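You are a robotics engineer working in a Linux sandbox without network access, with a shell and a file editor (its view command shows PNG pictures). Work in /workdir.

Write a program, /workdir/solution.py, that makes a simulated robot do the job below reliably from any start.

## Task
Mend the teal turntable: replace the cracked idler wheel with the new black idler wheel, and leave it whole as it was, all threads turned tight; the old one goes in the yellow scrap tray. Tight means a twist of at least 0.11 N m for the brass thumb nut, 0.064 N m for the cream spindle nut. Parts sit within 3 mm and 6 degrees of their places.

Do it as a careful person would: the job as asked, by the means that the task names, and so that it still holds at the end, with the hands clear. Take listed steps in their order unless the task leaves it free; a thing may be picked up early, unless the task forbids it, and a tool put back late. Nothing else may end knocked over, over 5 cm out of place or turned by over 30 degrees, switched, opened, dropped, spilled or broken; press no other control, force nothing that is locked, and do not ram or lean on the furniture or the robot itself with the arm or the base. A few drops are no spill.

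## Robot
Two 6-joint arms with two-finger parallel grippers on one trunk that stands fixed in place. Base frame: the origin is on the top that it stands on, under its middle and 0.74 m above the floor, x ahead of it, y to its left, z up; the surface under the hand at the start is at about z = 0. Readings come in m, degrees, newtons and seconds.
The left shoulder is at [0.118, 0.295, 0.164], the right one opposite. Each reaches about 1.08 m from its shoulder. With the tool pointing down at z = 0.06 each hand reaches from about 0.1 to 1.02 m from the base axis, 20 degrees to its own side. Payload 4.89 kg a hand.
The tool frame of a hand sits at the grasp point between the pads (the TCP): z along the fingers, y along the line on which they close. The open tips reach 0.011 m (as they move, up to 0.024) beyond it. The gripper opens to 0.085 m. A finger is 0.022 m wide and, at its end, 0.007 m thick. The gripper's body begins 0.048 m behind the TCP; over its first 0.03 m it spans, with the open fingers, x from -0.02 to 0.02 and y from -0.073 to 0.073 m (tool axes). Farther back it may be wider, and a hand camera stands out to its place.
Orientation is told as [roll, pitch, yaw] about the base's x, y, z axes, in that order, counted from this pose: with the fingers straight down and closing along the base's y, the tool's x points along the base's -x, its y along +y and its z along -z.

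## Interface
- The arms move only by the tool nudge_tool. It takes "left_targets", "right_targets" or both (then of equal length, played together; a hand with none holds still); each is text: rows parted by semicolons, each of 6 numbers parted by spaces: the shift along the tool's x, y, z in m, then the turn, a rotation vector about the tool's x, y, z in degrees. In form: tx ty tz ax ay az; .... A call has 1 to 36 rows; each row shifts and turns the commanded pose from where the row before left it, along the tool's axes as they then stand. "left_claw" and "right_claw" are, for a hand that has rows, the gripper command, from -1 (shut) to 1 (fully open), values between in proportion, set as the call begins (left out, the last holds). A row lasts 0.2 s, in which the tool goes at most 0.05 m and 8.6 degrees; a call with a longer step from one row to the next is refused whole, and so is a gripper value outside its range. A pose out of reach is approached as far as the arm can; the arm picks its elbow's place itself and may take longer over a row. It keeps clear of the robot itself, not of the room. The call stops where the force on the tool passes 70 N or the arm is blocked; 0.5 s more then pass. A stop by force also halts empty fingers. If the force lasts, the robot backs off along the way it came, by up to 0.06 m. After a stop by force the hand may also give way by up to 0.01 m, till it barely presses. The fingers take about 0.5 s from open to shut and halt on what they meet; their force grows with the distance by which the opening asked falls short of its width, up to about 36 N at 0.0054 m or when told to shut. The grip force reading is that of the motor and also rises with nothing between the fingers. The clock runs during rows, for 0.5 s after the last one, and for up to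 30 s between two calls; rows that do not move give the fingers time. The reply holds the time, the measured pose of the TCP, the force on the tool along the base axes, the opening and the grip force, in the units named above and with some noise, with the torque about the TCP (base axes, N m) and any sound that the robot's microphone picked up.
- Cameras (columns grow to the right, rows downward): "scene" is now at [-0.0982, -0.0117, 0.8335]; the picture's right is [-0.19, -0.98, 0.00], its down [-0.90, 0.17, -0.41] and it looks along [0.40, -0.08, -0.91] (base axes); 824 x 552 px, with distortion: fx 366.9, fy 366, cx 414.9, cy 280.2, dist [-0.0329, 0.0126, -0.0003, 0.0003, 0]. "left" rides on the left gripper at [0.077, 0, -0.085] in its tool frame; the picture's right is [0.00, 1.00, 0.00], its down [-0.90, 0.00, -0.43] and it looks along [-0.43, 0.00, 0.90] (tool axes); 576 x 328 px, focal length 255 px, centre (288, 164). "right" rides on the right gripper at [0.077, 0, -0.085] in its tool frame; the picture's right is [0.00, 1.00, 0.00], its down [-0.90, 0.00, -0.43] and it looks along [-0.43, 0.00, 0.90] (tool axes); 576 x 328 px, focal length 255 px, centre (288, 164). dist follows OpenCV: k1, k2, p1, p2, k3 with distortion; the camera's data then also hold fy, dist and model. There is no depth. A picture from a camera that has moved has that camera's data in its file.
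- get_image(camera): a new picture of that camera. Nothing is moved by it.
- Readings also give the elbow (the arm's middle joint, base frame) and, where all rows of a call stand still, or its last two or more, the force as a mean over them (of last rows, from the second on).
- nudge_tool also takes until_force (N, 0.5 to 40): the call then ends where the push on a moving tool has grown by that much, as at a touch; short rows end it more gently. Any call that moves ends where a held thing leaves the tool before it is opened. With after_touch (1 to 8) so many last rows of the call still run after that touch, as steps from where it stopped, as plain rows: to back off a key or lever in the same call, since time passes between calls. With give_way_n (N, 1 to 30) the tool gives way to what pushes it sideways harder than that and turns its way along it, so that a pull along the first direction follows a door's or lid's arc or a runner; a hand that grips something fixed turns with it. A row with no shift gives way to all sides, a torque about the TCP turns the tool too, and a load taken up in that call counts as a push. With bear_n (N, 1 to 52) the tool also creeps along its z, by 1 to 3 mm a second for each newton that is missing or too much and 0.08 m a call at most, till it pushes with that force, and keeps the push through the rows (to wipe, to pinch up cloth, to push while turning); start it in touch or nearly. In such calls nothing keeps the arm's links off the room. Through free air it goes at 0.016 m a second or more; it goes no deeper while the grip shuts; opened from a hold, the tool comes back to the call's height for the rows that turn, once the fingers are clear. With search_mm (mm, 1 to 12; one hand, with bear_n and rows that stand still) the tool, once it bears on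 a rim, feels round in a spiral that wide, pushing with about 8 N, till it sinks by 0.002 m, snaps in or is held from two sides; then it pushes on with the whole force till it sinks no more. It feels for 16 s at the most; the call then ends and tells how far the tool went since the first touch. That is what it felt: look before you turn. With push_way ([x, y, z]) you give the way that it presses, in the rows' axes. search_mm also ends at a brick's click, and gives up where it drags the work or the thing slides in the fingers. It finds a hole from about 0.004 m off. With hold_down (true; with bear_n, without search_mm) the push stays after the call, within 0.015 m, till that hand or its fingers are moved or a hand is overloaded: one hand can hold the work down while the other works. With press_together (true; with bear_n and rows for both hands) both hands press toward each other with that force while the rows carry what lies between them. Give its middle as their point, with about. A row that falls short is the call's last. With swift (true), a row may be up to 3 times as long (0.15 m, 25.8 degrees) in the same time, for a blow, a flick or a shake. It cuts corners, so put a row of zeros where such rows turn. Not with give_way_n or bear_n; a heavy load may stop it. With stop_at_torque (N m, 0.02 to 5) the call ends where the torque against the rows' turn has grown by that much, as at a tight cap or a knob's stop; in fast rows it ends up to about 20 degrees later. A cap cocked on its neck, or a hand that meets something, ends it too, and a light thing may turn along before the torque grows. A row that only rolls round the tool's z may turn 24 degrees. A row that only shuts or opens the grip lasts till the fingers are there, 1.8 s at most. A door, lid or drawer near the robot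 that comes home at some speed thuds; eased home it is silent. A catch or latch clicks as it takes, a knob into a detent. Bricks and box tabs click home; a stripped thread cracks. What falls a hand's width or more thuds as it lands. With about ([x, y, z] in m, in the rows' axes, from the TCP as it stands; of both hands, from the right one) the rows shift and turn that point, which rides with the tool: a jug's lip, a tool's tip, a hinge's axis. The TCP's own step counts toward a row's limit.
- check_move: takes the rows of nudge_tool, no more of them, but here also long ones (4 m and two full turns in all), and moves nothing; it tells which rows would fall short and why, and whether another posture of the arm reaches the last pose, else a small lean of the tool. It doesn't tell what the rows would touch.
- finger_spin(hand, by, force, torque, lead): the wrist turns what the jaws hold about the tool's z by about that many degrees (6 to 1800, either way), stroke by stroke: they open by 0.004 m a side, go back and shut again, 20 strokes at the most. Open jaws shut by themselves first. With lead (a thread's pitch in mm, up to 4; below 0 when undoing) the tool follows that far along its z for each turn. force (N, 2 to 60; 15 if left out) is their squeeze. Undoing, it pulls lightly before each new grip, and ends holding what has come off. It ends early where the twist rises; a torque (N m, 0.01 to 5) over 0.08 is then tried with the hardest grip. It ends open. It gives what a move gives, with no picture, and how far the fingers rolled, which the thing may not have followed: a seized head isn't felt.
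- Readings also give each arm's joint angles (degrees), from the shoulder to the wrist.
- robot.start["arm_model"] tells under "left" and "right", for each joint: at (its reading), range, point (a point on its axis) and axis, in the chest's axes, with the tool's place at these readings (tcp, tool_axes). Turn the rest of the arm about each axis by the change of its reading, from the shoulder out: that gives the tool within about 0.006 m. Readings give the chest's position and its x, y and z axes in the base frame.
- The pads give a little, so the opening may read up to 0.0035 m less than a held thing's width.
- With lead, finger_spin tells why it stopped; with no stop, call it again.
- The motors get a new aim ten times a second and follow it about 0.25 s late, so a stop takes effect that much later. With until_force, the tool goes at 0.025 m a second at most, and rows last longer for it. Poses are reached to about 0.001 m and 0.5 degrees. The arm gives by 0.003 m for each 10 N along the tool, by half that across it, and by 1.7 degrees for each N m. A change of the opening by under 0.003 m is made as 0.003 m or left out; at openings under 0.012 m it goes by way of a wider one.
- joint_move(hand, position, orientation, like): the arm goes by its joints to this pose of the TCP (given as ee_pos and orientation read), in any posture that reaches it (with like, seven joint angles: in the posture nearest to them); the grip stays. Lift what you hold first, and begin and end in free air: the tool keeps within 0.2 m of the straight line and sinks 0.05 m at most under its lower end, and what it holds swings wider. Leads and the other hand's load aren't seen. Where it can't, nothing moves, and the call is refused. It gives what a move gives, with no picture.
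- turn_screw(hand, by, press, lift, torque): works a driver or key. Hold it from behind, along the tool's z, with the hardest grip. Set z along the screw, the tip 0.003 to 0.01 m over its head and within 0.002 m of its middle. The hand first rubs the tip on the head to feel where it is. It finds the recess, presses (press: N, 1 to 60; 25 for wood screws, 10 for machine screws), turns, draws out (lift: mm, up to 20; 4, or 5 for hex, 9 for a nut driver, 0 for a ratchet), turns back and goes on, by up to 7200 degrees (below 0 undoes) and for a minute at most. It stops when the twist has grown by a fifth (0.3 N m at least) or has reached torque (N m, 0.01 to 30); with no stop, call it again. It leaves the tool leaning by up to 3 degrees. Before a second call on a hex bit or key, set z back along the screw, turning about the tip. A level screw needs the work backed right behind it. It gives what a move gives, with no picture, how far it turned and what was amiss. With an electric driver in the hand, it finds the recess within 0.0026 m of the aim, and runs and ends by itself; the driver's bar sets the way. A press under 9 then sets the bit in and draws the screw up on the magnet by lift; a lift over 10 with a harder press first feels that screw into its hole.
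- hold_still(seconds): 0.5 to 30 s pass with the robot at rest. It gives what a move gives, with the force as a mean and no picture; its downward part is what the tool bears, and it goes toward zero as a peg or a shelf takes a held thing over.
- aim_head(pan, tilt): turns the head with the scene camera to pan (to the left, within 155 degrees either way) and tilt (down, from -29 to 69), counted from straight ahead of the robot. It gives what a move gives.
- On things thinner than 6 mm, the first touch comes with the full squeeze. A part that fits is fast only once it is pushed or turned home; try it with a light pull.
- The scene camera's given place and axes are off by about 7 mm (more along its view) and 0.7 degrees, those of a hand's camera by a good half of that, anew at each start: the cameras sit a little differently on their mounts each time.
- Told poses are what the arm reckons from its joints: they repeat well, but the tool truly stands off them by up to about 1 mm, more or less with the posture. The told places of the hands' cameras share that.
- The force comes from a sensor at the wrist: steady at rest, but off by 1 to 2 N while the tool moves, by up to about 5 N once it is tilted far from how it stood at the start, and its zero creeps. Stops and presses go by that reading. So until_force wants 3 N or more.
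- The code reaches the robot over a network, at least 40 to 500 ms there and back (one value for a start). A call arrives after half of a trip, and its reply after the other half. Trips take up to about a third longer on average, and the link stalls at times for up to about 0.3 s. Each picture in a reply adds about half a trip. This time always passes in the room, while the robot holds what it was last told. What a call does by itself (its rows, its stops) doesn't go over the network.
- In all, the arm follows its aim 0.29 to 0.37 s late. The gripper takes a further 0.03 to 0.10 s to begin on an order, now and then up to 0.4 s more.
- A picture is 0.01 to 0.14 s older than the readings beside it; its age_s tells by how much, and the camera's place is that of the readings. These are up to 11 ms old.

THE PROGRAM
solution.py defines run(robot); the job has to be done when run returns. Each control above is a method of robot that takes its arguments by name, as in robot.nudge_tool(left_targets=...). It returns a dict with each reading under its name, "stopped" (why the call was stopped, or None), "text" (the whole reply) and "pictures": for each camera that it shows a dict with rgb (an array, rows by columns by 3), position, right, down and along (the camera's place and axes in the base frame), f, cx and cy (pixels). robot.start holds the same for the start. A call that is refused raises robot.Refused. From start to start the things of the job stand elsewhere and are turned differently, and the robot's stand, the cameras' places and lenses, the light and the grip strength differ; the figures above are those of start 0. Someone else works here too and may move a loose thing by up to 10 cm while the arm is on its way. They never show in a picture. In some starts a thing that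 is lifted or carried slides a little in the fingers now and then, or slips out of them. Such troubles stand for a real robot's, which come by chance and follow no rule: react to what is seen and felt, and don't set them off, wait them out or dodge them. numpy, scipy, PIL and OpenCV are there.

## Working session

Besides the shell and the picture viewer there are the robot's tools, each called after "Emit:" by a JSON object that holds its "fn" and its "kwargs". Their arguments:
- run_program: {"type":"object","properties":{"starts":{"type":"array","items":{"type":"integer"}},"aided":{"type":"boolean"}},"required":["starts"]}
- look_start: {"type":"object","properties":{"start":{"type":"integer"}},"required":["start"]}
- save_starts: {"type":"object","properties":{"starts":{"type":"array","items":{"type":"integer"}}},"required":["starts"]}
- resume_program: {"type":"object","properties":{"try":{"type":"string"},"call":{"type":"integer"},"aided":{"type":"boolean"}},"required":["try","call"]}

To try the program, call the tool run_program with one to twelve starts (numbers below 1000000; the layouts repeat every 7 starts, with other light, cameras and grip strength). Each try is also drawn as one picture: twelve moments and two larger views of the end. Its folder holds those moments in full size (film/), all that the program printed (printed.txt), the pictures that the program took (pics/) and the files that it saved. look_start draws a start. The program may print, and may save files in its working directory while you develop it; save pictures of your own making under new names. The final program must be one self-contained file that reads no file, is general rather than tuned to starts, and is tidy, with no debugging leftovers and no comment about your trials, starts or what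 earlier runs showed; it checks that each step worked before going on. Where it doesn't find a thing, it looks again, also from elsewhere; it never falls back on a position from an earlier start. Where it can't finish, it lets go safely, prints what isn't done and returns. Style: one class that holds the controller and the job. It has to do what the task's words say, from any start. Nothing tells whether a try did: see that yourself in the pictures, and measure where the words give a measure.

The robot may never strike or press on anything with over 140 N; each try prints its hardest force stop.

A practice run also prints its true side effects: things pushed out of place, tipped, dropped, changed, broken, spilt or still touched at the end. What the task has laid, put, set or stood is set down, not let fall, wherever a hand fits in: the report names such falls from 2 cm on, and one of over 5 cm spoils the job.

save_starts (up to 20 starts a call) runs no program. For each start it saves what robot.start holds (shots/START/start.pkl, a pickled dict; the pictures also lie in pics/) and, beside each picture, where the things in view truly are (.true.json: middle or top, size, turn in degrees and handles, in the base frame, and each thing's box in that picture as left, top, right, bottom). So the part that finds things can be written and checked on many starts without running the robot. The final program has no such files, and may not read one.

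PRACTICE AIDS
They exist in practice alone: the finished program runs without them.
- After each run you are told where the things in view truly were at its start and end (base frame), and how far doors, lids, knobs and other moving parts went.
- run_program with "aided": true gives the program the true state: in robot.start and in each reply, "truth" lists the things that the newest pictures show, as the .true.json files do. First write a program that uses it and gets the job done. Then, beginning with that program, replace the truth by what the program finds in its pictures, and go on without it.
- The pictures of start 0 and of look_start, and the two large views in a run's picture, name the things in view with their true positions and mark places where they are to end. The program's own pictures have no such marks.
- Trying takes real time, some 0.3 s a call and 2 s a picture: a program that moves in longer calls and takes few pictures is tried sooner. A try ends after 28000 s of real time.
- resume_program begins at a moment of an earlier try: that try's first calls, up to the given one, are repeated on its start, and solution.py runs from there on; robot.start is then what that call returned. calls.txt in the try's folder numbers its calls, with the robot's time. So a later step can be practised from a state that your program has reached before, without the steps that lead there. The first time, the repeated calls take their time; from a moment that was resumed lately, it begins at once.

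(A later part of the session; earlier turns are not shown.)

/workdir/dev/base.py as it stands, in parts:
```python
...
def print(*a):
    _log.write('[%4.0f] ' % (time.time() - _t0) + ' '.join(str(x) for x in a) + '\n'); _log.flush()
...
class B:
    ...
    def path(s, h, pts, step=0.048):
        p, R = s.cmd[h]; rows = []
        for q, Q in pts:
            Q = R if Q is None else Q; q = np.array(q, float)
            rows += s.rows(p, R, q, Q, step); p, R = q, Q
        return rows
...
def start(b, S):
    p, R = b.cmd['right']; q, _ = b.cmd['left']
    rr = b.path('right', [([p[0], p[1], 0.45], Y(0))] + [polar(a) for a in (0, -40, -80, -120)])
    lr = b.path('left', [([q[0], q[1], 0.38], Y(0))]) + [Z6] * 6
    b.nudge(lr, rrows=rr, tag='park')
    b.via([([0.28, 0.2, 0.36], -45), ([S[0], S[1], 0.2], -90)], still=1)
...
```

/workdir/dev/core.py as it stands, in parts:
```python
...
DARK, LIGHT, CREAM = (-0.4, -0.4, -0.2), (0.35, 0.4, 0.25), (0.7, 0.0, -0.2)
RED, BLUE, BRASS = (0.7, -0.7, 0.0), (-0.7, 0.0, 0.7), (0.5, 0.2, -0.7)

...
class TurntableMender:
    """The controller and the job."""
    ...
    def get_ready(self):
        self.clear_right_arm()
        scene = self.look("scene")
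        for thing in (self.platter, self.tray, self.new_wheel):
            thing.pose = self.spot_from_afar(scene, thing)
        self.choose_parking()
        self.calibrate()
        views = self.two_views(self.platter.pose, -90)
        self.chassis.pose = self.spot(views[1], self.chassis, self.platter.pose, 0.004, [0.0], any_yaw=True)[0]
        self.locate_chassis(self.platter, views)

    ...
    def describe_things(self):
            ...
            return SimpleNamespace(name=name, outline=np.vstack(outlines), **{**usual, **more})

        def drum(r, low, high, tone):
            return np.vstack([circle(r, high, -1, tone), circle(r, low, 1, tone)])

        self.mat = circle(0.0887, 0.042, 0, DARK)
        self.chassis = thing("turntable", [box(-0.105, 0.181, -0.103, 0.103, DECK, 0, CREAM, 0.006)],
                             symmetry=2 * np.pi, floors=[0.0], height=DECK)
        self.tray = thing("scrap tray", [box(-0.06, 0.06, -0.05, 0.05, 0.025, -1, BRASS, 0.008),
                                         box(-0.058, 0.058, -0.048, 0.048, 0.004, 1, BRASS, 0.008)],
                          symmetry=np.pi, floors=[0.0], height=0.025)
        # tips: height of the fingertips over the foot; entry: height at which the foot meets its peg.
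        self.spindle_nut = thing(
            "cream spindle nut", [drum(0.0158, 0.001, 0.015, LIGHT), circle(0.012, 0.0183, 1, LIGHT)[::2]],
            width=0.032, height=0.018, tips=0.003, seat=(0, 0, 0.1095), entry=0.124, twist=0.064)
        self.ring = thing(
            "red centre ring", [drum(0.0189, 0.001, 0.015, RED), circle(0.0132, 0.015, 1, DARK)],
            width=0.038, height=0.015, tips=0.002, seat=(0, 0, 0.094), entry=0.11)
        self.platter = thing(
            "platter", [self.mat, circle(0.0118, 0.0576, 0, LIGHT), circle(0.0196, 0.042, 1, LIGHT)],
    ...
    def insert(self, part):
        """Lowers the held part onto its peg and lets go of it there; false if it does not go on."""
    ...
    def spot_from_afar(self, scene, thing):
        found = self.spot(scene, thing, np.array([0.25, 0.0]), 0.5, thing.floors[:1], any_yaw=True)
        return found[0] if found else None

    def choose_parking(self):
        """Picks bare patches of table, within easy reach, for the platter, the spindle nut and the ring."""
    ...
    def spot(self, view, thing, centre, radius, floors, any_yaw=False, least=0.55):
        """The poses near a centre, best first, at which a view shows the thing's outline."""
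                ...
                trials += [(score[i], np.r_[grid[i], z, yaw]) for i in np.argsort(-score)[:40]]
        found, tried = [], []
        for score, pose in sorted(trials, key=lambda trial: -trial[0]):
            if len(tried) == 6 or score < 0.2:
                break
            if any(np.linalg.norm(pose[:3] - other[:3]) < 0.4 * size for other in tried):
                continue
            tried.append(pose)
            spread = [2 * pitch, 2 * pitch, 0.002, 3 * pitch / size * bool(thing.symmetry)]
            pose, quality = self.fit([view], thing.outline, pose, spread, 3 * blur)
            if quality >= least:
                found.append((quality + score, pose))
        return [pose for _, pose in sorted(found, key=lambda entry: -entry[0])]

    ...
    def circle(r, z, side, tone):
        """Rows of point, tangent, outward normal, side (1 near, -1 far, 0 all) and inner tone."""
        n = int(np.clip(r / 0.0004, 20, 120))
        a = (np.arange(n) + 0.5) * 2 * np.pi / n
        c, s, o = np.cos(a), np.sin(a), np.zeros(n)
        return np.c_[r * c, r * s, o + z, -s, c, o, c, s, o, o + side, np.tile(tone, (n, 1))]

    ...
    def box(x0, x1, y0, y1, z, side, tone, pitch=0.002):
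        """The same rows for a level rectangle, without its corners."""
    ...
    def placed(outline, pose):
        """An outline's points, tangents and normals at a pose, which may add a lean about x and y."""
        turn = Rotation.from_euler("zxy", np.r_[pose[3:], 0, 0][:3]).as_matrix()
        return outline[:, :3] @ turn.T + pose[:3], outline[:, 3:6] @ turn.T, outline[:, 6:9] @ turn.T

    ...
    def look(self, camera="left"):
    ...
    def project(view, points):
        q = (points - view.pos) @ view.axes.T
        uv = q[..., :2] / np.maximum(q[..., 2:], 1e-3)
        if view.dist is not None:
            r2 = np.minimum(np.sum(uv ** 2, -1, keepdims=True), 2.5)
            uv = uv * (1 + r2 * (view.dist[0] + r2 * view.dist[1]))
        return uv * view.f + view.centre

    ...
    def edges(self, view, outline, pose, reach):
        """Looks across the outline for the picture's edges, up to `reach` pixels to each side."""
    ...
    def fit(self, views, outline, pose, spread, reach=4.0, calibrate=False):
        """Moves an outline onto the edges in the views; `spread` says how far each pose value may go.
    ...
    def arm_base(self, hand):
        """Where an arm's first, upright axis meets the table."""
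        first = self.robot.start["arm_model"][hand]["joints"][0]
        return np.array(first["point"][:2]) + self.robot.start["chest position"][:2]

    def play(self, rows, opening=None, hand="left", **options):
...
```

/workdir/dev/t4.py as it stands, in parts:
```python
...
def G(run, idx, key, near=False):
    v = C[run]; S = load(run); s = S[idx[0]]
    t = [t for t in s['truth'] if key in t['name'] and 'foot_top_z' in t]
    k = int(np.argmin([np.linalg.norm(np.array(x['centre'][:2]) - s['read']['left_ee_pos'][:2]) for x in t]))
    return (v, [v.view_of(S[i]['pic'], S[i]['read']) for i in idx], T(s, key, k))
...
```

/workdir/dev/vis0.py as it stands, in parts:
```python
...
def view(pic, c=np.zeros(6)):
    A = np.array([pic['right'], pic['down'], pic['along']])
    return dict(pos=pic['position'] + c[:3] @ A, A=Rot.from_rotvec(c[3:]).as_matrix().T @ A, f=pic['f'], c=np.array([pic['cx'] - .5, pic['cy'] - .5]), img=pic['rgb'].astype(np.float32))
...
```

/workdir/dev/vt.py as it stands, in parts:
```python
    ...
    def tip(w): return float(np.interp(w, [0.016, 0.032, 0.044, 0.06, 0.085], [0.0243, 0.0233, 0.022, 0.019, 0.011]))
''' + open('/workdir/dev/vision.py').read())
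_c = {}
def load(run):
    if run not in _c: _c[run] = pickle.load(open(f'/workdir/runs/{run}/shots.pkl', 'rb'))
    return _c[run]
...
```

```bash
        """Rows for a straight move with an even turn."""
        turn = Rotation.from_matrix(axes.T @ end_axes).as_rotvec(degrees=True)
        n = int(max(1, np.ceil(np.linalg.norm(end - start) / step), np.ceil(np.linalg.norm(turn) / 8.4)))
        return [np.r_[(end - start) / n @ axes @ Rotation.from_rotvec(turn * k / n, degrees=True).as_matrix(), turn / n]
                for k in range(n)]

    @staticmethod
    def roll_rows(degrees, advance=0.0, rate=24.0):
        """Rows that turn the hand clockwise, seen from above, while it advances along its fingers."""
        n = int(max(1, np.ceil(abs(degrees) / rate)))
        return [np.array([0, 0, advance, 0, 0, degrees]) / n] * n

    def go(self, *stops, opening=None):
        """Moves the hand, fingers down, through (point, yaw) stops and lets it settle."""
        point, axes, yaw, rows = self.tcp, self.axes, self.yaw, []
        for end, end_yaw in stops:
            on_the_way = min(8.0 * np.ceil(np.linalg.norm(end - point) / 0.048), 120.0)
            beforehand = np.sign(yaw - end_yaw) * max(abs(yaw - end_yaw) - on_the_way, 0.0)
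            if beforehand:
                rows += self.roll_rows(beforehand)
                axes = axes @ Rotation.from_rotvec(UP * beforehand, degrees=True).as_matrix()
            rows += self.line_rows(point, axes, end, self.tool_axes(end_yaw))
            point, axes, yaw = end, self.tool_axes(end_yaw), end_yaw
        return self.play(rows + [STILL], opening)

    def shift(self, by, step=0.048, rest=0, **options):
        n = int(max(1, np.ceil(np.linalg.norm(by) / step)))
        return self.play([np.r_[by @ self.tool_axes(self.yaw) / n, 0, 0, 0]] * n + [STILL] * rest, **options)

    def feel_down(self, depth, force, step):
        """Lowers the hand by up to this depth; true if it touched something."""
        return not self.shift(-UP * depth, step, until_force=force)

    def travel(self, to, yaw, height=CRUISE, opening=None):
        """Goes to above a place: up, across, round the robot's column and the arm's own base, and down."""
        start, end = self.tcp, np.r_[to[:2], height]
        level = max(start[2], height)
        stops = [(np.r_[start[:2], level], self.yaw)] if start[2] < level - 0.003 else []
        way = end[:2] - start[:2]
        for centre, room in ((np.zeros(2), 0.2), (self.arm_base("left"), 0.275)):
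            share = (centre - start[:2]) @ way / (way @ way + 1e-9)
            out = start[:2] + share * way - centre
            if 0.1 < share < 0.9 and np.linalg.norm(way) > 0.15 and np.linalg.norm(out) < room + 0.04:
                stops.append((np.r_[centre + out * room / np.linalg.norm(out), level], self.yaw + share * (yaw - self.yaw)))
        if np.linalg.norm(way) > 0.03 and level > height + 0.003:
            stops.append((np.r_[end[:2], level], yaw))
        self.go(*stops, (end, yaw), opening=opening)

    def align(self, point, yaw):
        """Comes down onto a point from just above it until the hand stands truly over it."""
        for _ in range(4):
            if not self.go((point + UP * 0.004, yaw), (point, yaw)):
                return
            if np.linalg.norm((self.tcp - point)[:2]) < 0.00035 and abs(self.yaw - yaw) < 0.45:
                return

    def clear_right_arm(self):
        """Swings the idle right arm, high over everything, round to the robot's back."""
        base = self.arm_base("right")
        point, axes = np.array(self.reading["right_ee_pos"]), self.tool_axes(*self.reading["right_orientation"][::-1])
        stops = [(np.r_[point[:2], 0.45], axes)]
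        for yaw in (0, -40, -80, -120):
            stops.append((np.r_[base, 0] + Rotation.from_rotvec(UP * yaw, degrees=True).apply([0.45, 0.127, 0.45]),
                          self.tool_axes(yaw)))
        rows = []
        for end, end_axes in stops:
            rows += self.line_rows(point, axes, end, end_axes)
            point, axes = end, end_axes
        if not self.play(rows, hand="right"):
            raise RuntimeError("the right arm could not be moved out of the way")


def run(robot):
    TurntableMender(robot).run()
E
python - <<'E'
import pickle
s=pickle.load(open('/workdir/shots/0/start.pkl','rb'))
print(s.keys()); import pprint; pprint.pprint(s['arm_model']['left'], width=200, compact=True); print(s['arm_model'].keys())
for k in range(7):
    s=pickle.load(open(f'/workdir/shots/{k}/start.pkl','rb')); print(s['left_ee_pos'], s['right_ee_pos'], s['left_orientation'], s['left_joint angles'], s['chest position'])
E
```

```text
dict_keys(['stopped', 'text', 'time_s', 'left_ee_pos', 'left_orientation', 'left_ft_force', 'left_torque', 'left_opening', 'left_grip_force', 'left_joint angles', 'left_elbow', 'right_ee_pos', 'right_orientation', 'right_ft_force', 'right_torque', 'right_opening', 'right_grip_force', 'right_joint angles', 'right_elbow', 'chest position', 'chest axes', 'head pan, tilt', 'pictures', 'arm_model'])
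{'at': [-25.0, 3.77, 0.01, 87.33, 91.1, 89.98, -25.0],
 'axis': [[0.0, 0.0, -1.0], [-0.4225, 0.9063, 0.0], [0.0, 0.0, 0.0], [-0.4225, 0.9063, 0.0], [0.4225, -0.9063, 0.0], [0.9063, 0.4225, -0.0002], [0.0001, 0.0004, 1.0]],
 'point': [[0.06, 0.42, 0.0], [0.1183, 0.2949, 0.0], [0.1183, 0.2949, 0.0], [0.0883, 0.4255, 0.4241], [0.4435, 0.5911, 0.4165], [0.4972, 0.476, 0.4165], [0.5878, 0.5182, 0.3165]],
 'range': [[-170.0, 170.0], [-95.0, 112.0], [0.0, 0.0], [2.0, 164.0], [-66.0, 273.0], [-170.0, 170.0], [-175.0, 175.0]],
 'slides': [False, False, False, False, False, False, False],
 'tcp': [0.5878, 0.5181, 0.1745],
 'tool_axes': [[-1.0, 0.0002, 0.0001], [0.0002, 1.0, -0.0004], [-0.0001, -0.0004, -1.0]]}
dict_keys(['left', 'right'])
[0.5877, 0.5179, 0.3384] [0.5597, -0.0366, 0.3374] [0.0, 0.0, 0.0] [-25.0, 3.8, 0.0, 87.3, 91.1, 90.0, -25.0] [-0.0, -0.0001, 0.1641]
[0.6027, 0.1285, 0.2834] [0.5093, -0.2363, 0.3541] [0.0, 0.0, 0.0] [15.7, 15.3, 0.0, 81.8, 97.1, 90.0, 15.7] [-0.0, 0.0, 0.164]
[0.5337, 0.1731, 0.3144] [0.5757, -0.2938, 0.3407] [0.0, 0.0, 0.0] [13.0, 3.6, 0.0, 91.1, 94.7, 90.0, 13.0] [0.0, 0.0, 0.1641]
[0.5907, 0.4233, 0.3063] [0.4738, -0.0308, 0.2922] [0.0, 0.0, 0.0] [-15.0, 3.2, 0.0, 92.7, 95.9, 90.0, -15.0] [-0.0, 0.0, 0.1641]
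[0.6153, 0.4204, 0.341] [0.533, -0.1724, 0.3256] [0.0, 0.0, 0.0] [-14.0, 6.3, 0.0, 84.2, 90.5, 90.0, -14.1] [-0.0002, -0.0001, 0.164]
[0.6482, 0.4115, 0.3006] [0.5514, -0.1045, 0.2626] [0.0, 0.0, 0.0] [-12.4, 11.2, 0.0, 84.4, 95.6, 90.0, -12.4] [-0.0001, 0.0001, 0.1641]
[0.6341, 0.3512, 0.3111] [0.554, -0.0901, 0.2907] [0.0, 0.0, 0.0] [-6.6, 9.7, 0.0, 84.7, 94.4, 90.0, -6.5] [0.0001, 0.0002, 0.1641]
```

```bash
cd /workdir; python - <<'E'
import re
s=open('dev/core.py').read()
s=s.replace('''        first = self.robot.start["arm_model"][hand]["joints"][0]
        return np.array(first["point"][:2]) + self.robot.start["chest position"][:2]
''','''        start = self.robot.start
        return np.array(start["arm_model"][hand]["point"][0][:2]) + start["chest position"][:2]
''')
s=s.replace('''        scene = self.look("scene")
        for thing in (self.platter, self.tray, self.new_wheel):
            thing.pose = self.spot_from_afar(scene, thing)
        self.choose_parking()
''','''        self.choose_parking()
        scene = self.look("scene")
        for thing in (self.platter, self.tray, self.new_wheel):
            thing.pose = self.spot_from_afar(scene, thing)
''')
open('dev/core.py','w').write(s)
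E
df -h /workdir | tail -1; ls runs/007_start0 runs/007_start0/pics | head -30; du -sh runs/*; cat runs/007_start0/calls.txt | head -8 | cut -c1-200
cat > dev/h.py <<'E'
"""offline harness round core.py"""
import sys, pickle, json, glob, time, numpy as np, cv2
from types import SimpleNamespace
sys.path.insert(0, '/workdir/dev')
from core import *
np.set_printoptions(suppress=True, linewidth=220)
START = pickle.load(open('/workdir/shots/0/start.pkl', 'rb'))
class Fake:
    Refused = KeyError
    def __init__(s): s.start = START
    def get_image(s, camera): return {'pictures': {camera: s.pic}}
def M(): return TurntableMender(Fake())
_c = {}
def load(run):
    if run not in _c:
        S = pickle.load(open(f'/workdir/runs/{run}/shots.pkl', 'rb'))
        if S and 'rgb' not in S[0]['pic']:
            fs = [f for f in sorted(glob.glob(f'/workdir/runs/{run}/pics/*.png'), key=lambda f: int(f.split('/')[-1].split('_')[0]))]
            fs = fs[len(fs) - len(S):]
            for s, f in zip(S, fs): s['file'] = f
        _c[run] = S
    return _c[run]
def V(m, s):
    if 'rgb' not in s['pic']: s['pic']['rgb'] = cv2.imread(s['file'])[..., ::-1].copy()
    if 'fix' in s: m.camera_fix = s['fix']
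    m.robot.pic = s['pic']; m.reading = s['read']; return m.look(s['cam'])
def T(s, key, i=0):
    t = [t for t in s['truth'] if key in t['name'] and 'foot_top_z' in t][i]; return np.array([*t['centre'][:2], t['foot_top_z'][0], np.radians(t['yaw'])])
def draw(v, view, outline, pose, half=50, size=400):
    p, t, n = v.placed(outline, pose); c = np.round(v.project(view, p).mean(0)); sc = size / (2 * half)
    im = cv2.resize(cv2.getRectSubPix(np.clip(view.rgb[..., ::-1], 0, 255).astype(np.uint8), (2 * half, 2 * half), (c[0] + .5, c[1] + .5)), (size, size), interpolation=cv2.INTER_CUBIC)
    used, uv, across, trust = v.edges(view, outline, pose, 1.5)
    for q, u, w in zip(v.project(view, p[used]), uv, trust):
        good = np.linalg.norm(q - u) < .8 and w > .3
        cv2.circle(im, tuple(np.round(((q - c + half - .5) * sc - .5) * 8).astype(int)), 10, (0, 255, 0) if good else (255, 0, 255), -1, cv2.LINE_AA, 3)
    return cv2.rotate(im, cv2.ROTATE_180) if view.tool is not None else im
def sheet(ims, cols, out='/workdir/v/a.png'):
    while len(ims) % cols: ims.append(np.zeros_like(ims[0]))
    cv2.imwrite(out, np.vstack([np.hstack(ims[k:k + cols]) for k in range(0, len(ims), cols)]))
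def calib(run):
    m = M(); sh = [s for s in load(run) if s['tag'] == 'calib']; views = [V(m, s) for s in sh]
    p = T(sh[0], 'platter'); p[2] = 0.052
    m.fit(views, m.mat, p, [.02, .02, 0, 0], 16, True); return m
E
cat > dev/t6.py <<'E'
from h import *
for k in range(14):
    st = pickle.load(open(f'/workdir/shots/{k}/start.pkl', 'rb')); m = M()
    tr = json.load(open(glob.glob(f'/workdir/shots/{k}/pics/*scene.true.json')[0]))
    tr = tr if isinstance(tr, list) else tr[[x for x in tr if isinstance(tr[x], list)][0]]
    s = dict(pic=st['pictures']['scene'], cam='scene', read=st, truth=tr); v = V(m, s); out = []
    for th, key in ((m.platter, 'platter'), (m.tray, 'tray'), (m.new_wheel, 'black')):
        t = time.time(); f = m.spot(v, th, np.array([.25, 0]), .5, th.floors[:1], True)
        try: p = T(s, key)
        except IndexError: p = np.zeros(4)
        out.append(f"{key} {[(np.round((x - p)[:2] * 1000).tolist(), round(m.fit([v], th.outline, x, [.001, .001, .001, 0], 1.5)[1], 2)) for x in f[:2]]} {time.time() - t:.1f}s")
    print(k, *out)
E
cd dev; python t6.py
```

```text
/dev/vda        252G  1.6G   80G   2% /
runs/007_start0:
calls.txt
film
film.png
log.txt
pics
printed.txt
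shots.pkl
solution.py

runs/007_start0/pics:
000_left.json
000_left.png
000_right.json
000_right.png
000_scene.json
000_scene.png
001_scene.json
001_scene.png
005_scene.json
005_scene.png
006_left.json
006_left.png
008_left.json
008_left.png
011_left.json
011_left.png
013_left.json
013_left.png
016_left.json
8.0M	runs/002_start0
7.0M	runs/003_start0
9.8M	runs/004_start0
8.8M	runs/005_start0
5.4M	runs/006_start0
41M	runs/007_start0
41M	runs/007_start1
42M	runs/007_start4
22M	runs/008_start10
21M	runs/008_start2
1 0.1 s get_image
2 7.3 s nudge_tool
3 11.5 s nudge_tool
4 11.7 s get_image
5 12.0 s get_image
6 13.3 s nudge_tool
7 13.6 s get_image
8 16.9 s nudge_tool
0 platter [([-17.0, -16.0], 0.83)] 0.5s tray [([207.0, -207.0], 0.92)] 9.3s black [([-20.0, -15.0], 1.0)] 1.7s
1 platter [([4.0, 4.0], 0.85)] 0.5s tray [([7.0, 6.0], 0.98)] 8.8s black [([7.0, 4.0], 0.7)] 3.1s
2 platter [([-1.0, -5.0], 0.85)] 0.6s tray [([241.0, -253.0], 0.96), ([-234.0, -92.0], 0.74)] 9.0s black [] 2.1s
3 platter [([6.0, 11.0], 0.83)] 0.6s tray [([15.0, 11.0], 0.59), ([-367.0, 132.0], 0.56)] 10.0s black [([10.0, 8.0], 1.0)] 1.8s
4 platter [([-9.0, 2.0], 0.87)] 0.6s tray [([-7.0, 4.0], 0.96)] 9.5s black [] 3.0s
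5 platter [([-9.0, -4.0], 0.85)] 0.6s tray [([-10.0, 1.0], 1.0), ([-232.0, 85.0], 0.57)] 9.6s black [([-7.0, -4.0], 1.0)] 2.8s
6 platter [([-15.0, 1.0], 0.83)] 0.6s tray [([228.0, -283.0], 1.0)] 8.7s black [([-18.0, 3.0], 1.0), ([493.0, 94.0], 0.57)] 1.5s
7 platter [] 0.6s tray [([231.0, -190.0], 0.73)] 9.9s black [([-5.0, 6.0], 1.0)] 1.7s
8 platter [([-2.0, -13.0], 0.83)] 0.5s tray [([1.0, -13.0], 0.86), ([-156.0, 50.0], 0.58)] 8.8s black [([0.0, -15.0], 0.76)] 1.8s
9 platter [([13.0, 10.0], 0.81)] 0.7s tray [([267.0, -245.0], 0.63)] 10.4s black [([449.0, -138.0], 0.58)] 2.1s
10 platter [([-6.0, 2.0], 0.81)] 0.6s tray [([246.0, -209.0], 0.98)] 10.1s black [([-7.0, 3.0], 1.0)] 2.4s
11 platter [([-10.0, 12.0], 0.86)] 0.7s tray [([-2.0, 12.0], 0.67), ([-381.0, 140.0], 0.56)] 10.1s black [] 2.7s
12 platter [([2.0, 3.0], 0.84)] 0.7s tray [([263.0, -277.0], 0.61), ([36.0, -191.0], 0.57)] 9.8s black [([5.0, 2.0], 1.0)] 2.8s
13 platter [([-9.0, -15.0], 0.81)] 0.6s tray [([-12.0, -15.0], 1.0)] 9.4s black [([-11.0, -15.0], 1.0)] 1.6s
```

```bash
cd /workdir/dev; cat > t7.py <<'E'
from h import *
ims=[]
for k in (7,0,3,9,12,11):
    st = pickle.load(open(f'/workdir/shots/{k}/start.pkl', 'rb')); m = M()
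    tr = json.load(open(glob.glob(f'/workdir/shots/{k}/pics/*scene.true.json')[0]))
    tr = tr if isinstance(tr, list) else tr[[x for x in tr if isinstance(tr[x], list)][0]]
    s = dict(pic=st['pictures']['scene'], cam='scene', read=st, truth=tr); v = V(m, s)
    if k==0: print([t for t in tr if 'tray' in t['name']])
    f = m.spot(v, m.platter, np.array([.25, 0]), .5, [.052], True, 0); print([(np.round(x,3), m.fit([v], m.platter.outline, x, [.001, .001, .001, 0], 1.5)[1]) for x in f[:2]], T(s,'platter'))
    ims.append(draw(m, v, m.platter.outline, f[0], 70, 300))
    f = m.spot(v, m.tray, np.array([.25, -.25]), .1, [.0], True, 0)
    ims.append(draw(m, v, m.tray.outline, f[0], 50, 300))
sheet(ims, 6)
E
python t7.py
```

```text
[(array([0.215, 0.115, 0.053, 0.   ]), 0.4406915295890897), (array([ 0.632, -0.159,  0.052,  0.   ]), 0.31817473489646764)] [ 0.213       0.105       0.052      -1.69296937]
[{'name': 'yellow scrap tray', 'top': [0.23, -0.192, 0.004], 'size': [0.112, 0.092], 'yaw': -113.0}]
[(array([0.196, 0.089, 0.041, 0.   ]), 0.8292666749552239), (array([ 0.569, -0.13 ,  0.052,  0.   ]), 0.3283187463590803)] [ 0.213       0.105       0.052      -1.69296937]
[(array([0.193, 0.124, 0.064, 0.   ]), 0.8312294631905955), (array([ 0.416, -0.104,  0.053,  0.   ]), 0.285385387211807)] [ 0.187      0.113      0.052     -1.6406095]
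[(array([0.216, 0.062, 0.063, 0.   ]), 0.8142213173660852), (array([0.319, 0.038, 0.052, 0.   ]), 0.2610347871748052)] [ 0.203      0.052      0.052     -1.6406095]
[(array([0.203, 0.097, 0.057, 0.   ]), 0.8380431136881659), (array([ 0.706, -0.073,  0.051,  0.   ]), 0.26463917941432596)] [ 0.201      0.094      0.052     -1.6231562]
[(array([0.19 , 0.087, 0.06 , 0.   ]), 0.8604651162790697), (array([ 0.332, -0.154,  0.051,  0.   ]), 0.2656317610149236)] [ 0.2         0.075       0.052      -1.67551608]
```

View /workdir/v/a.png

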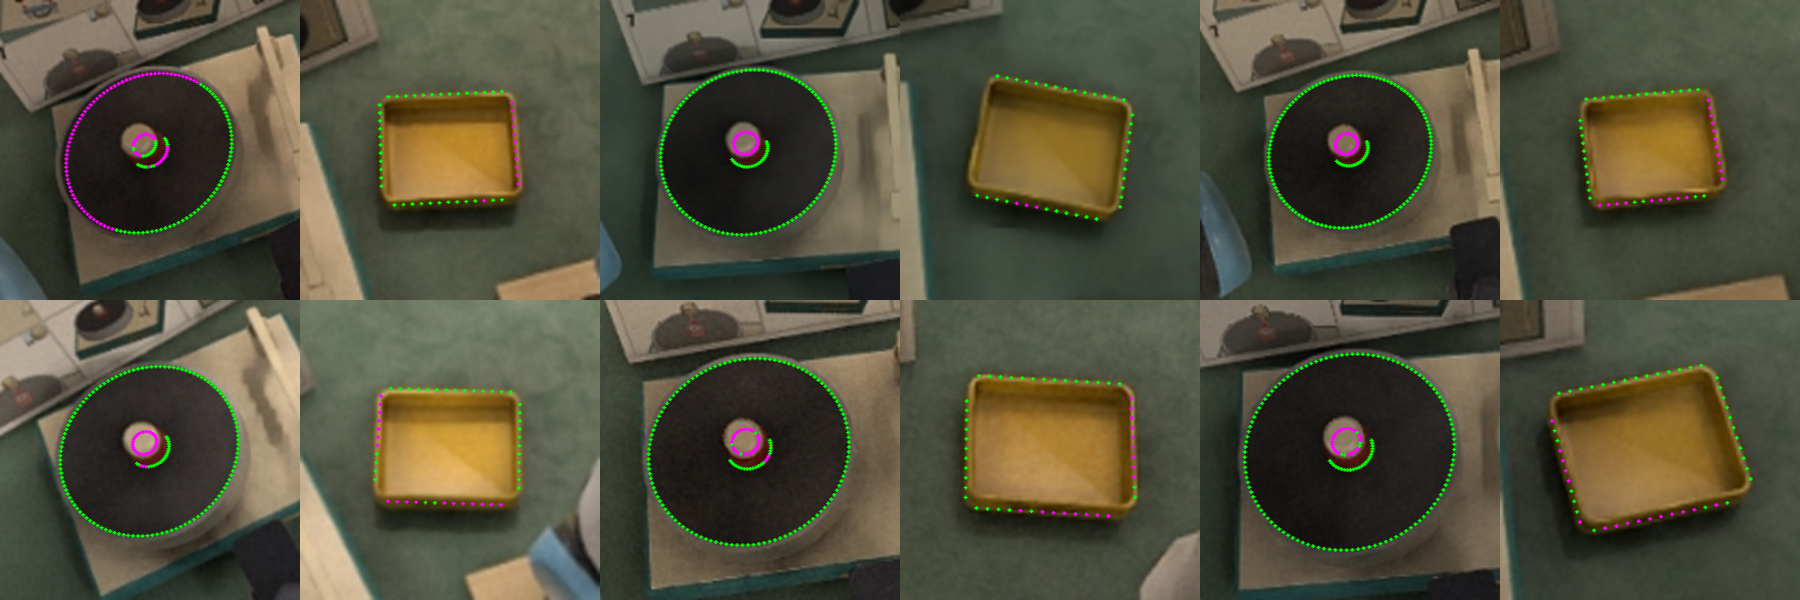

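```bash
cd /workdir/dev; python - <<'E'
s=open('core.py').read()
s=s.replace('''        self.tray = thing("scrap tray", [box(-0.06, 0.06, -0.05, 0.05, 0.025, -1, BRASS, 0.008),
                                         box(-0.058, 0.058, -0.048, 0.048, 0.004, 1, BRASS, 0.008)],
                          symmetry=np.pi, floors=[0.0], height=0.025)
''','''        self.tray = thing("scrap tray", [box(-0.06, 0.06, -0.05, 0.05, 0.024, side, YELLOW, 0.01) for side in (0, -1)],
                          symmetry=np.pi, floors=[0.0], height=0.025)
''')
s=s.replace('''RED, BLUE, BRASS = (0.7, -0.7, 0.0), (-0.7, 0.0, 0.7), (0.5, 0.2, -0.7)''','''RED, BLUE, BRASS, YELLOW = (0.7, -0.7, 0.0), (-0.7, 0.0, 0.7), (0.5, 0.2, -0.7), (0.3, 0.0, -0.3)''')
s=s.replace("spread = [2 * pitch, 2 * pitch, 0.002, 3","spread = [3 * pitch, 3 * pitch, 0.002 if view.tool else 0.03, 3")
s=s.replace("thing.floors[:1], any_yaw=True)\n        return found[0]","thing.floors[:1], any_yaw=True, least=0.45)\n        return found[0]")
open('core.py','w').write(s)
E
cat > t8.py <<'E'
from h import *
ims=[]
for run in ('007_start0', '007_start1', '007_start4', '008_start2', '008_start10'):
    m = calib(run); S = load(run)
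    tests = [(3, m.spindle_nut, 'cream'), (11, m.spindle_nut, 'cream'), (10, m.spindle_nut, 'cream'), (11, m.ring, 'ring'), (19, m.ring, 'ring'), (15, m.platter, 'platter'), (22, m.thumb_nuts[0], 'thumb'), (39, m.thumb_nuts[0], 'thumb'), (39, m.bar, 'keeper'), (39, m.old_wheel, 'cracked'), (4, m.chassis, 'teal'), (3, m.chassis, 'teal'), (22, m.chassis, 'teal')] if '007' in run else [(10, m.tray, 'tray'), (11, m.tray, 'tray'), (10, m.new_wheel, 'black'), (11, m.new_wheel, 'black'), (4, m.chassis, 'teal')]
    for i, th, key in tests:
        v = V(m, S[i]); t = time.time()
        try: p = T(S[i], key)
        except IndexError: p = np.r_[[t['top'] for t in S[i]['truth'] if key in t['name']][0], 0]; p[2] = 0
        if th is m.chassis: p[:2] -= .038 * np.array([np.cos(p[3]), np.sin(p[3])])
        small = th is m.chassis and i < 10
        f = m.spot(v, th, p + [.002, .002, 0, 0] if small else p + [.04, -.05, 0, 0], .004 if small else .14, [p[2]] + [z for z in th.floors if abs(z - p[2]) > .005], True, .3)
        print(run[4:], i, key, [(np.round((x - p)[:3] * 1000).astype(int).tolist(), round(np.degrees(x[3] - p[3]) % 180, 1) if th.symmetry else '', round(m.fit([v], th.outline, x, [.001, .001, .001, 0], 1.5)[1], 2)) for x in f[:3]], f'{time.time() - t:.1f}s')
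        if th is m.tray and f: ims.append(draw(m, v, th.outline, f[0], 110))
sheet(ims, 4)
E
python t8.py | sed 's/np.float64//g'
```

```text
start0 3 cream [([0, 0, 1], '', 1.0), ([6, -53, -64], '', 0.39)] 2.0s
start0 11 cream [([0, 2, 0], '', 0.8), ([-1, 2, 1], '', 0.8)] 0.6s
start0 10 cream [([0, 0, 0], '', 1.0), ([24, -124, 1], '', 0.3)] 1.4s
start0 11 ring [([0, 0, 1], '', 0.98)] 1.6s
start0 19 ring [([0, 0, 0], '', 0.98)] 0.8s
start0 15 platter [([0, 0, 0], '', 0.99)] 0.2s
start0 22 thumb [([1, 0, -1], '', 0.93), ([-7, -64, 0], '', 0.91), ([10, -71, -28], '', 0.41)] 4.3s
start0 39 thumb [([-49, -3, -1], '', 1.0), ([-34, -54, -46], '', 0.38), ([-3, 50, -46], '', 0.35)] 0.7s
start0 39 keeper [([-1, 0, -1], (0.6), 0.97), ([1, 11, 0], (0.7), 0.71), ([-2, -15, 0], (0.4), 0.64)] 4.2s
start0 39 cracked [([-1, 1, 0], '', 0.47)] 1.0s
start0 4 teal [([-1, 1, 0], (0.7), 0.47)] 0.5s
start0 3 teal [([0, 0, 0], (0.7), 0.58)] 0.6s
start0 22 teal [([-9, -74, 0], (0.7), 0.98), ([77, -6, 1], (90.8), 0.68), ([-20, -180, 0], (0.7), 0.65)] 3.1s
start1 3 cream [([0, 0, 0], '', 1.0), ([2, -50, -64], '', 0.36), ([-20, -155, -63], '', 0.28)] 2.0s
start1 11 cream [([0, 1, 0], '', 0.51)] 0.4s
start1 10 cream [([0, 0, -1], '', 0.92)] 1.3s
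start1 11 ring [([0, 0, 0], '', 1.0)] 1.5s
start1 19 ring [([0, 1, 0], '', 0.97)] 0.9s
start1 15 platter [([0, 0, 0], '', 0.99)] 0.3s
start1 22 thumb [([-2, -64, 1], '', 0.88), ([0, 0, -1], '', 0.91), ([14, -72, -28], '', 0.39)] 5.1s
start1 39 thumb [([-51, 0, -2], '', 1.0), ([-37, -48, -46], '', 0.35), ([-5, 58, -46], '', 0.34)] 1.1s
start1 39 keeper [([0, -1, -1], (0.6), 0.99), ([-6, -38, -69], (0.7), 0.79), ([-6, -57, -69], (1.0), 0.84)] 5.8s
start1 39 cracked [([-1, 0, 0], '', 0.43)] 1.2s
start1 4 teal [([-17, 0, 0], (179.8), 0.41)] 0.8s
start1 3 teal [([0, -1, 0], (179.7), 0.56)] 0.9s
start1 22 teal [([-2, -76, -1], (179.7), 0.95), ([0, 0, -1], (179.7), 0.95), ([-4, -187, -1], (179.7), 0.66)] 3.6s
start4 3 cream [([-1, 0, 1], '', 0.96), ([-67, -140, -64], '', 0.37), ([1, -53, -64], '', 0.44)] 2.4s
start4 11 cream [([0, 0, 0], '', 0.51)] 0.5s
start4 10 cream [([0, 0, 0], '', 1.0)] 1.4s
start4 11 ring [([-1, 0, 1], '', 0.97)] 1.7s
start4 19 ring [([1, 0, 0], '', 0.94)] 0.9s
start4 15 platter [([0, 0, 0], '', 0.99)] 0.3s
start4 22 thumb [([-6, -63, 0], '', 0.91), ([0, 0, 0], '', 0.88), ([11, -71, -29], '', 0.41)] 4.8s
start4 39 thumb [([-50, -1, -2], '', 0.86), ([-37, -50, -46], '', 0.47), ([-6, 53, -46], '', 0.37)] 1.1s
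start4 39 keeper [([0, -1, -1], (0.3), 0.89), ([2, -7, -23], (0.4), 0.89), ([0, -25, -24], (0.1), 0.81)] 6.0s
start4 39 cracked [([0, 0, 0], '', 0.43)] 1.3s
start4 4 teal [([-1, 0, 0], (0.5), 0.5)] 0.7s
start4 3 teal [([-1, 0, 0], (0.5), 0.62)] 0.8s
start4 22 teal [([-8, -75, 0], (0.5), 0.97), ([77, -5, 1], (90.6), 0.68), ([-18, -182, 0], (0.6), 0.67)] 3.8s
start2 10 tray [([0, 0, 2], (179.6), 1.0), ([-16, -25, 2], (179.7), 0.46), ([18, 30, 2], (179.6), 0.35)] 0.9s
start2 11 tray [([0, 0, 1], (179.8), 0.83)] 0.9s
start2 10 black [([1, 0, 0], '', 0.92), ([-1, 0, -2], '', 0.92), ([29, 17, 30], '', 0.34)] 1.2s
start2 11 black [([0, 0, -1], '', 1.0), ([0, -1, -3], '', 1.0), ([6, 16, 26], '', 0.45)] 1.2s
start2 4 teal [([1, 0, 0], (179.9), 0.6)] 0.9s
start10 10 tray [([0, 0, 2], (179.5), 0.99), ([4, 24, 2], (179.6), 0.52), ([-5, -32, 2], (179.6), 0.45)] 1.0s
start10 11 tray [([-1, 0, 2], (179.5), 0.81), ([4, 23, 0], (179.6), 0.42), ([-4, -31, 0], (179.4), 0.46)] 0.8s
start10 10 black [([0, 0, 0], '', 0.85), ([34, 14, 30], '', 0.33), ([-15, -8, -15], '', 0.33)] 1.2s
start10 11 black [([0, -1, -2], '', 0.95), ([0, -2, -3], '', 0.95), ([6, 17, 27], '', 0.4)] 1.3s
start10 4 teal [([0, 1, 0], (0.2), 0.43)] 0.7s
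```

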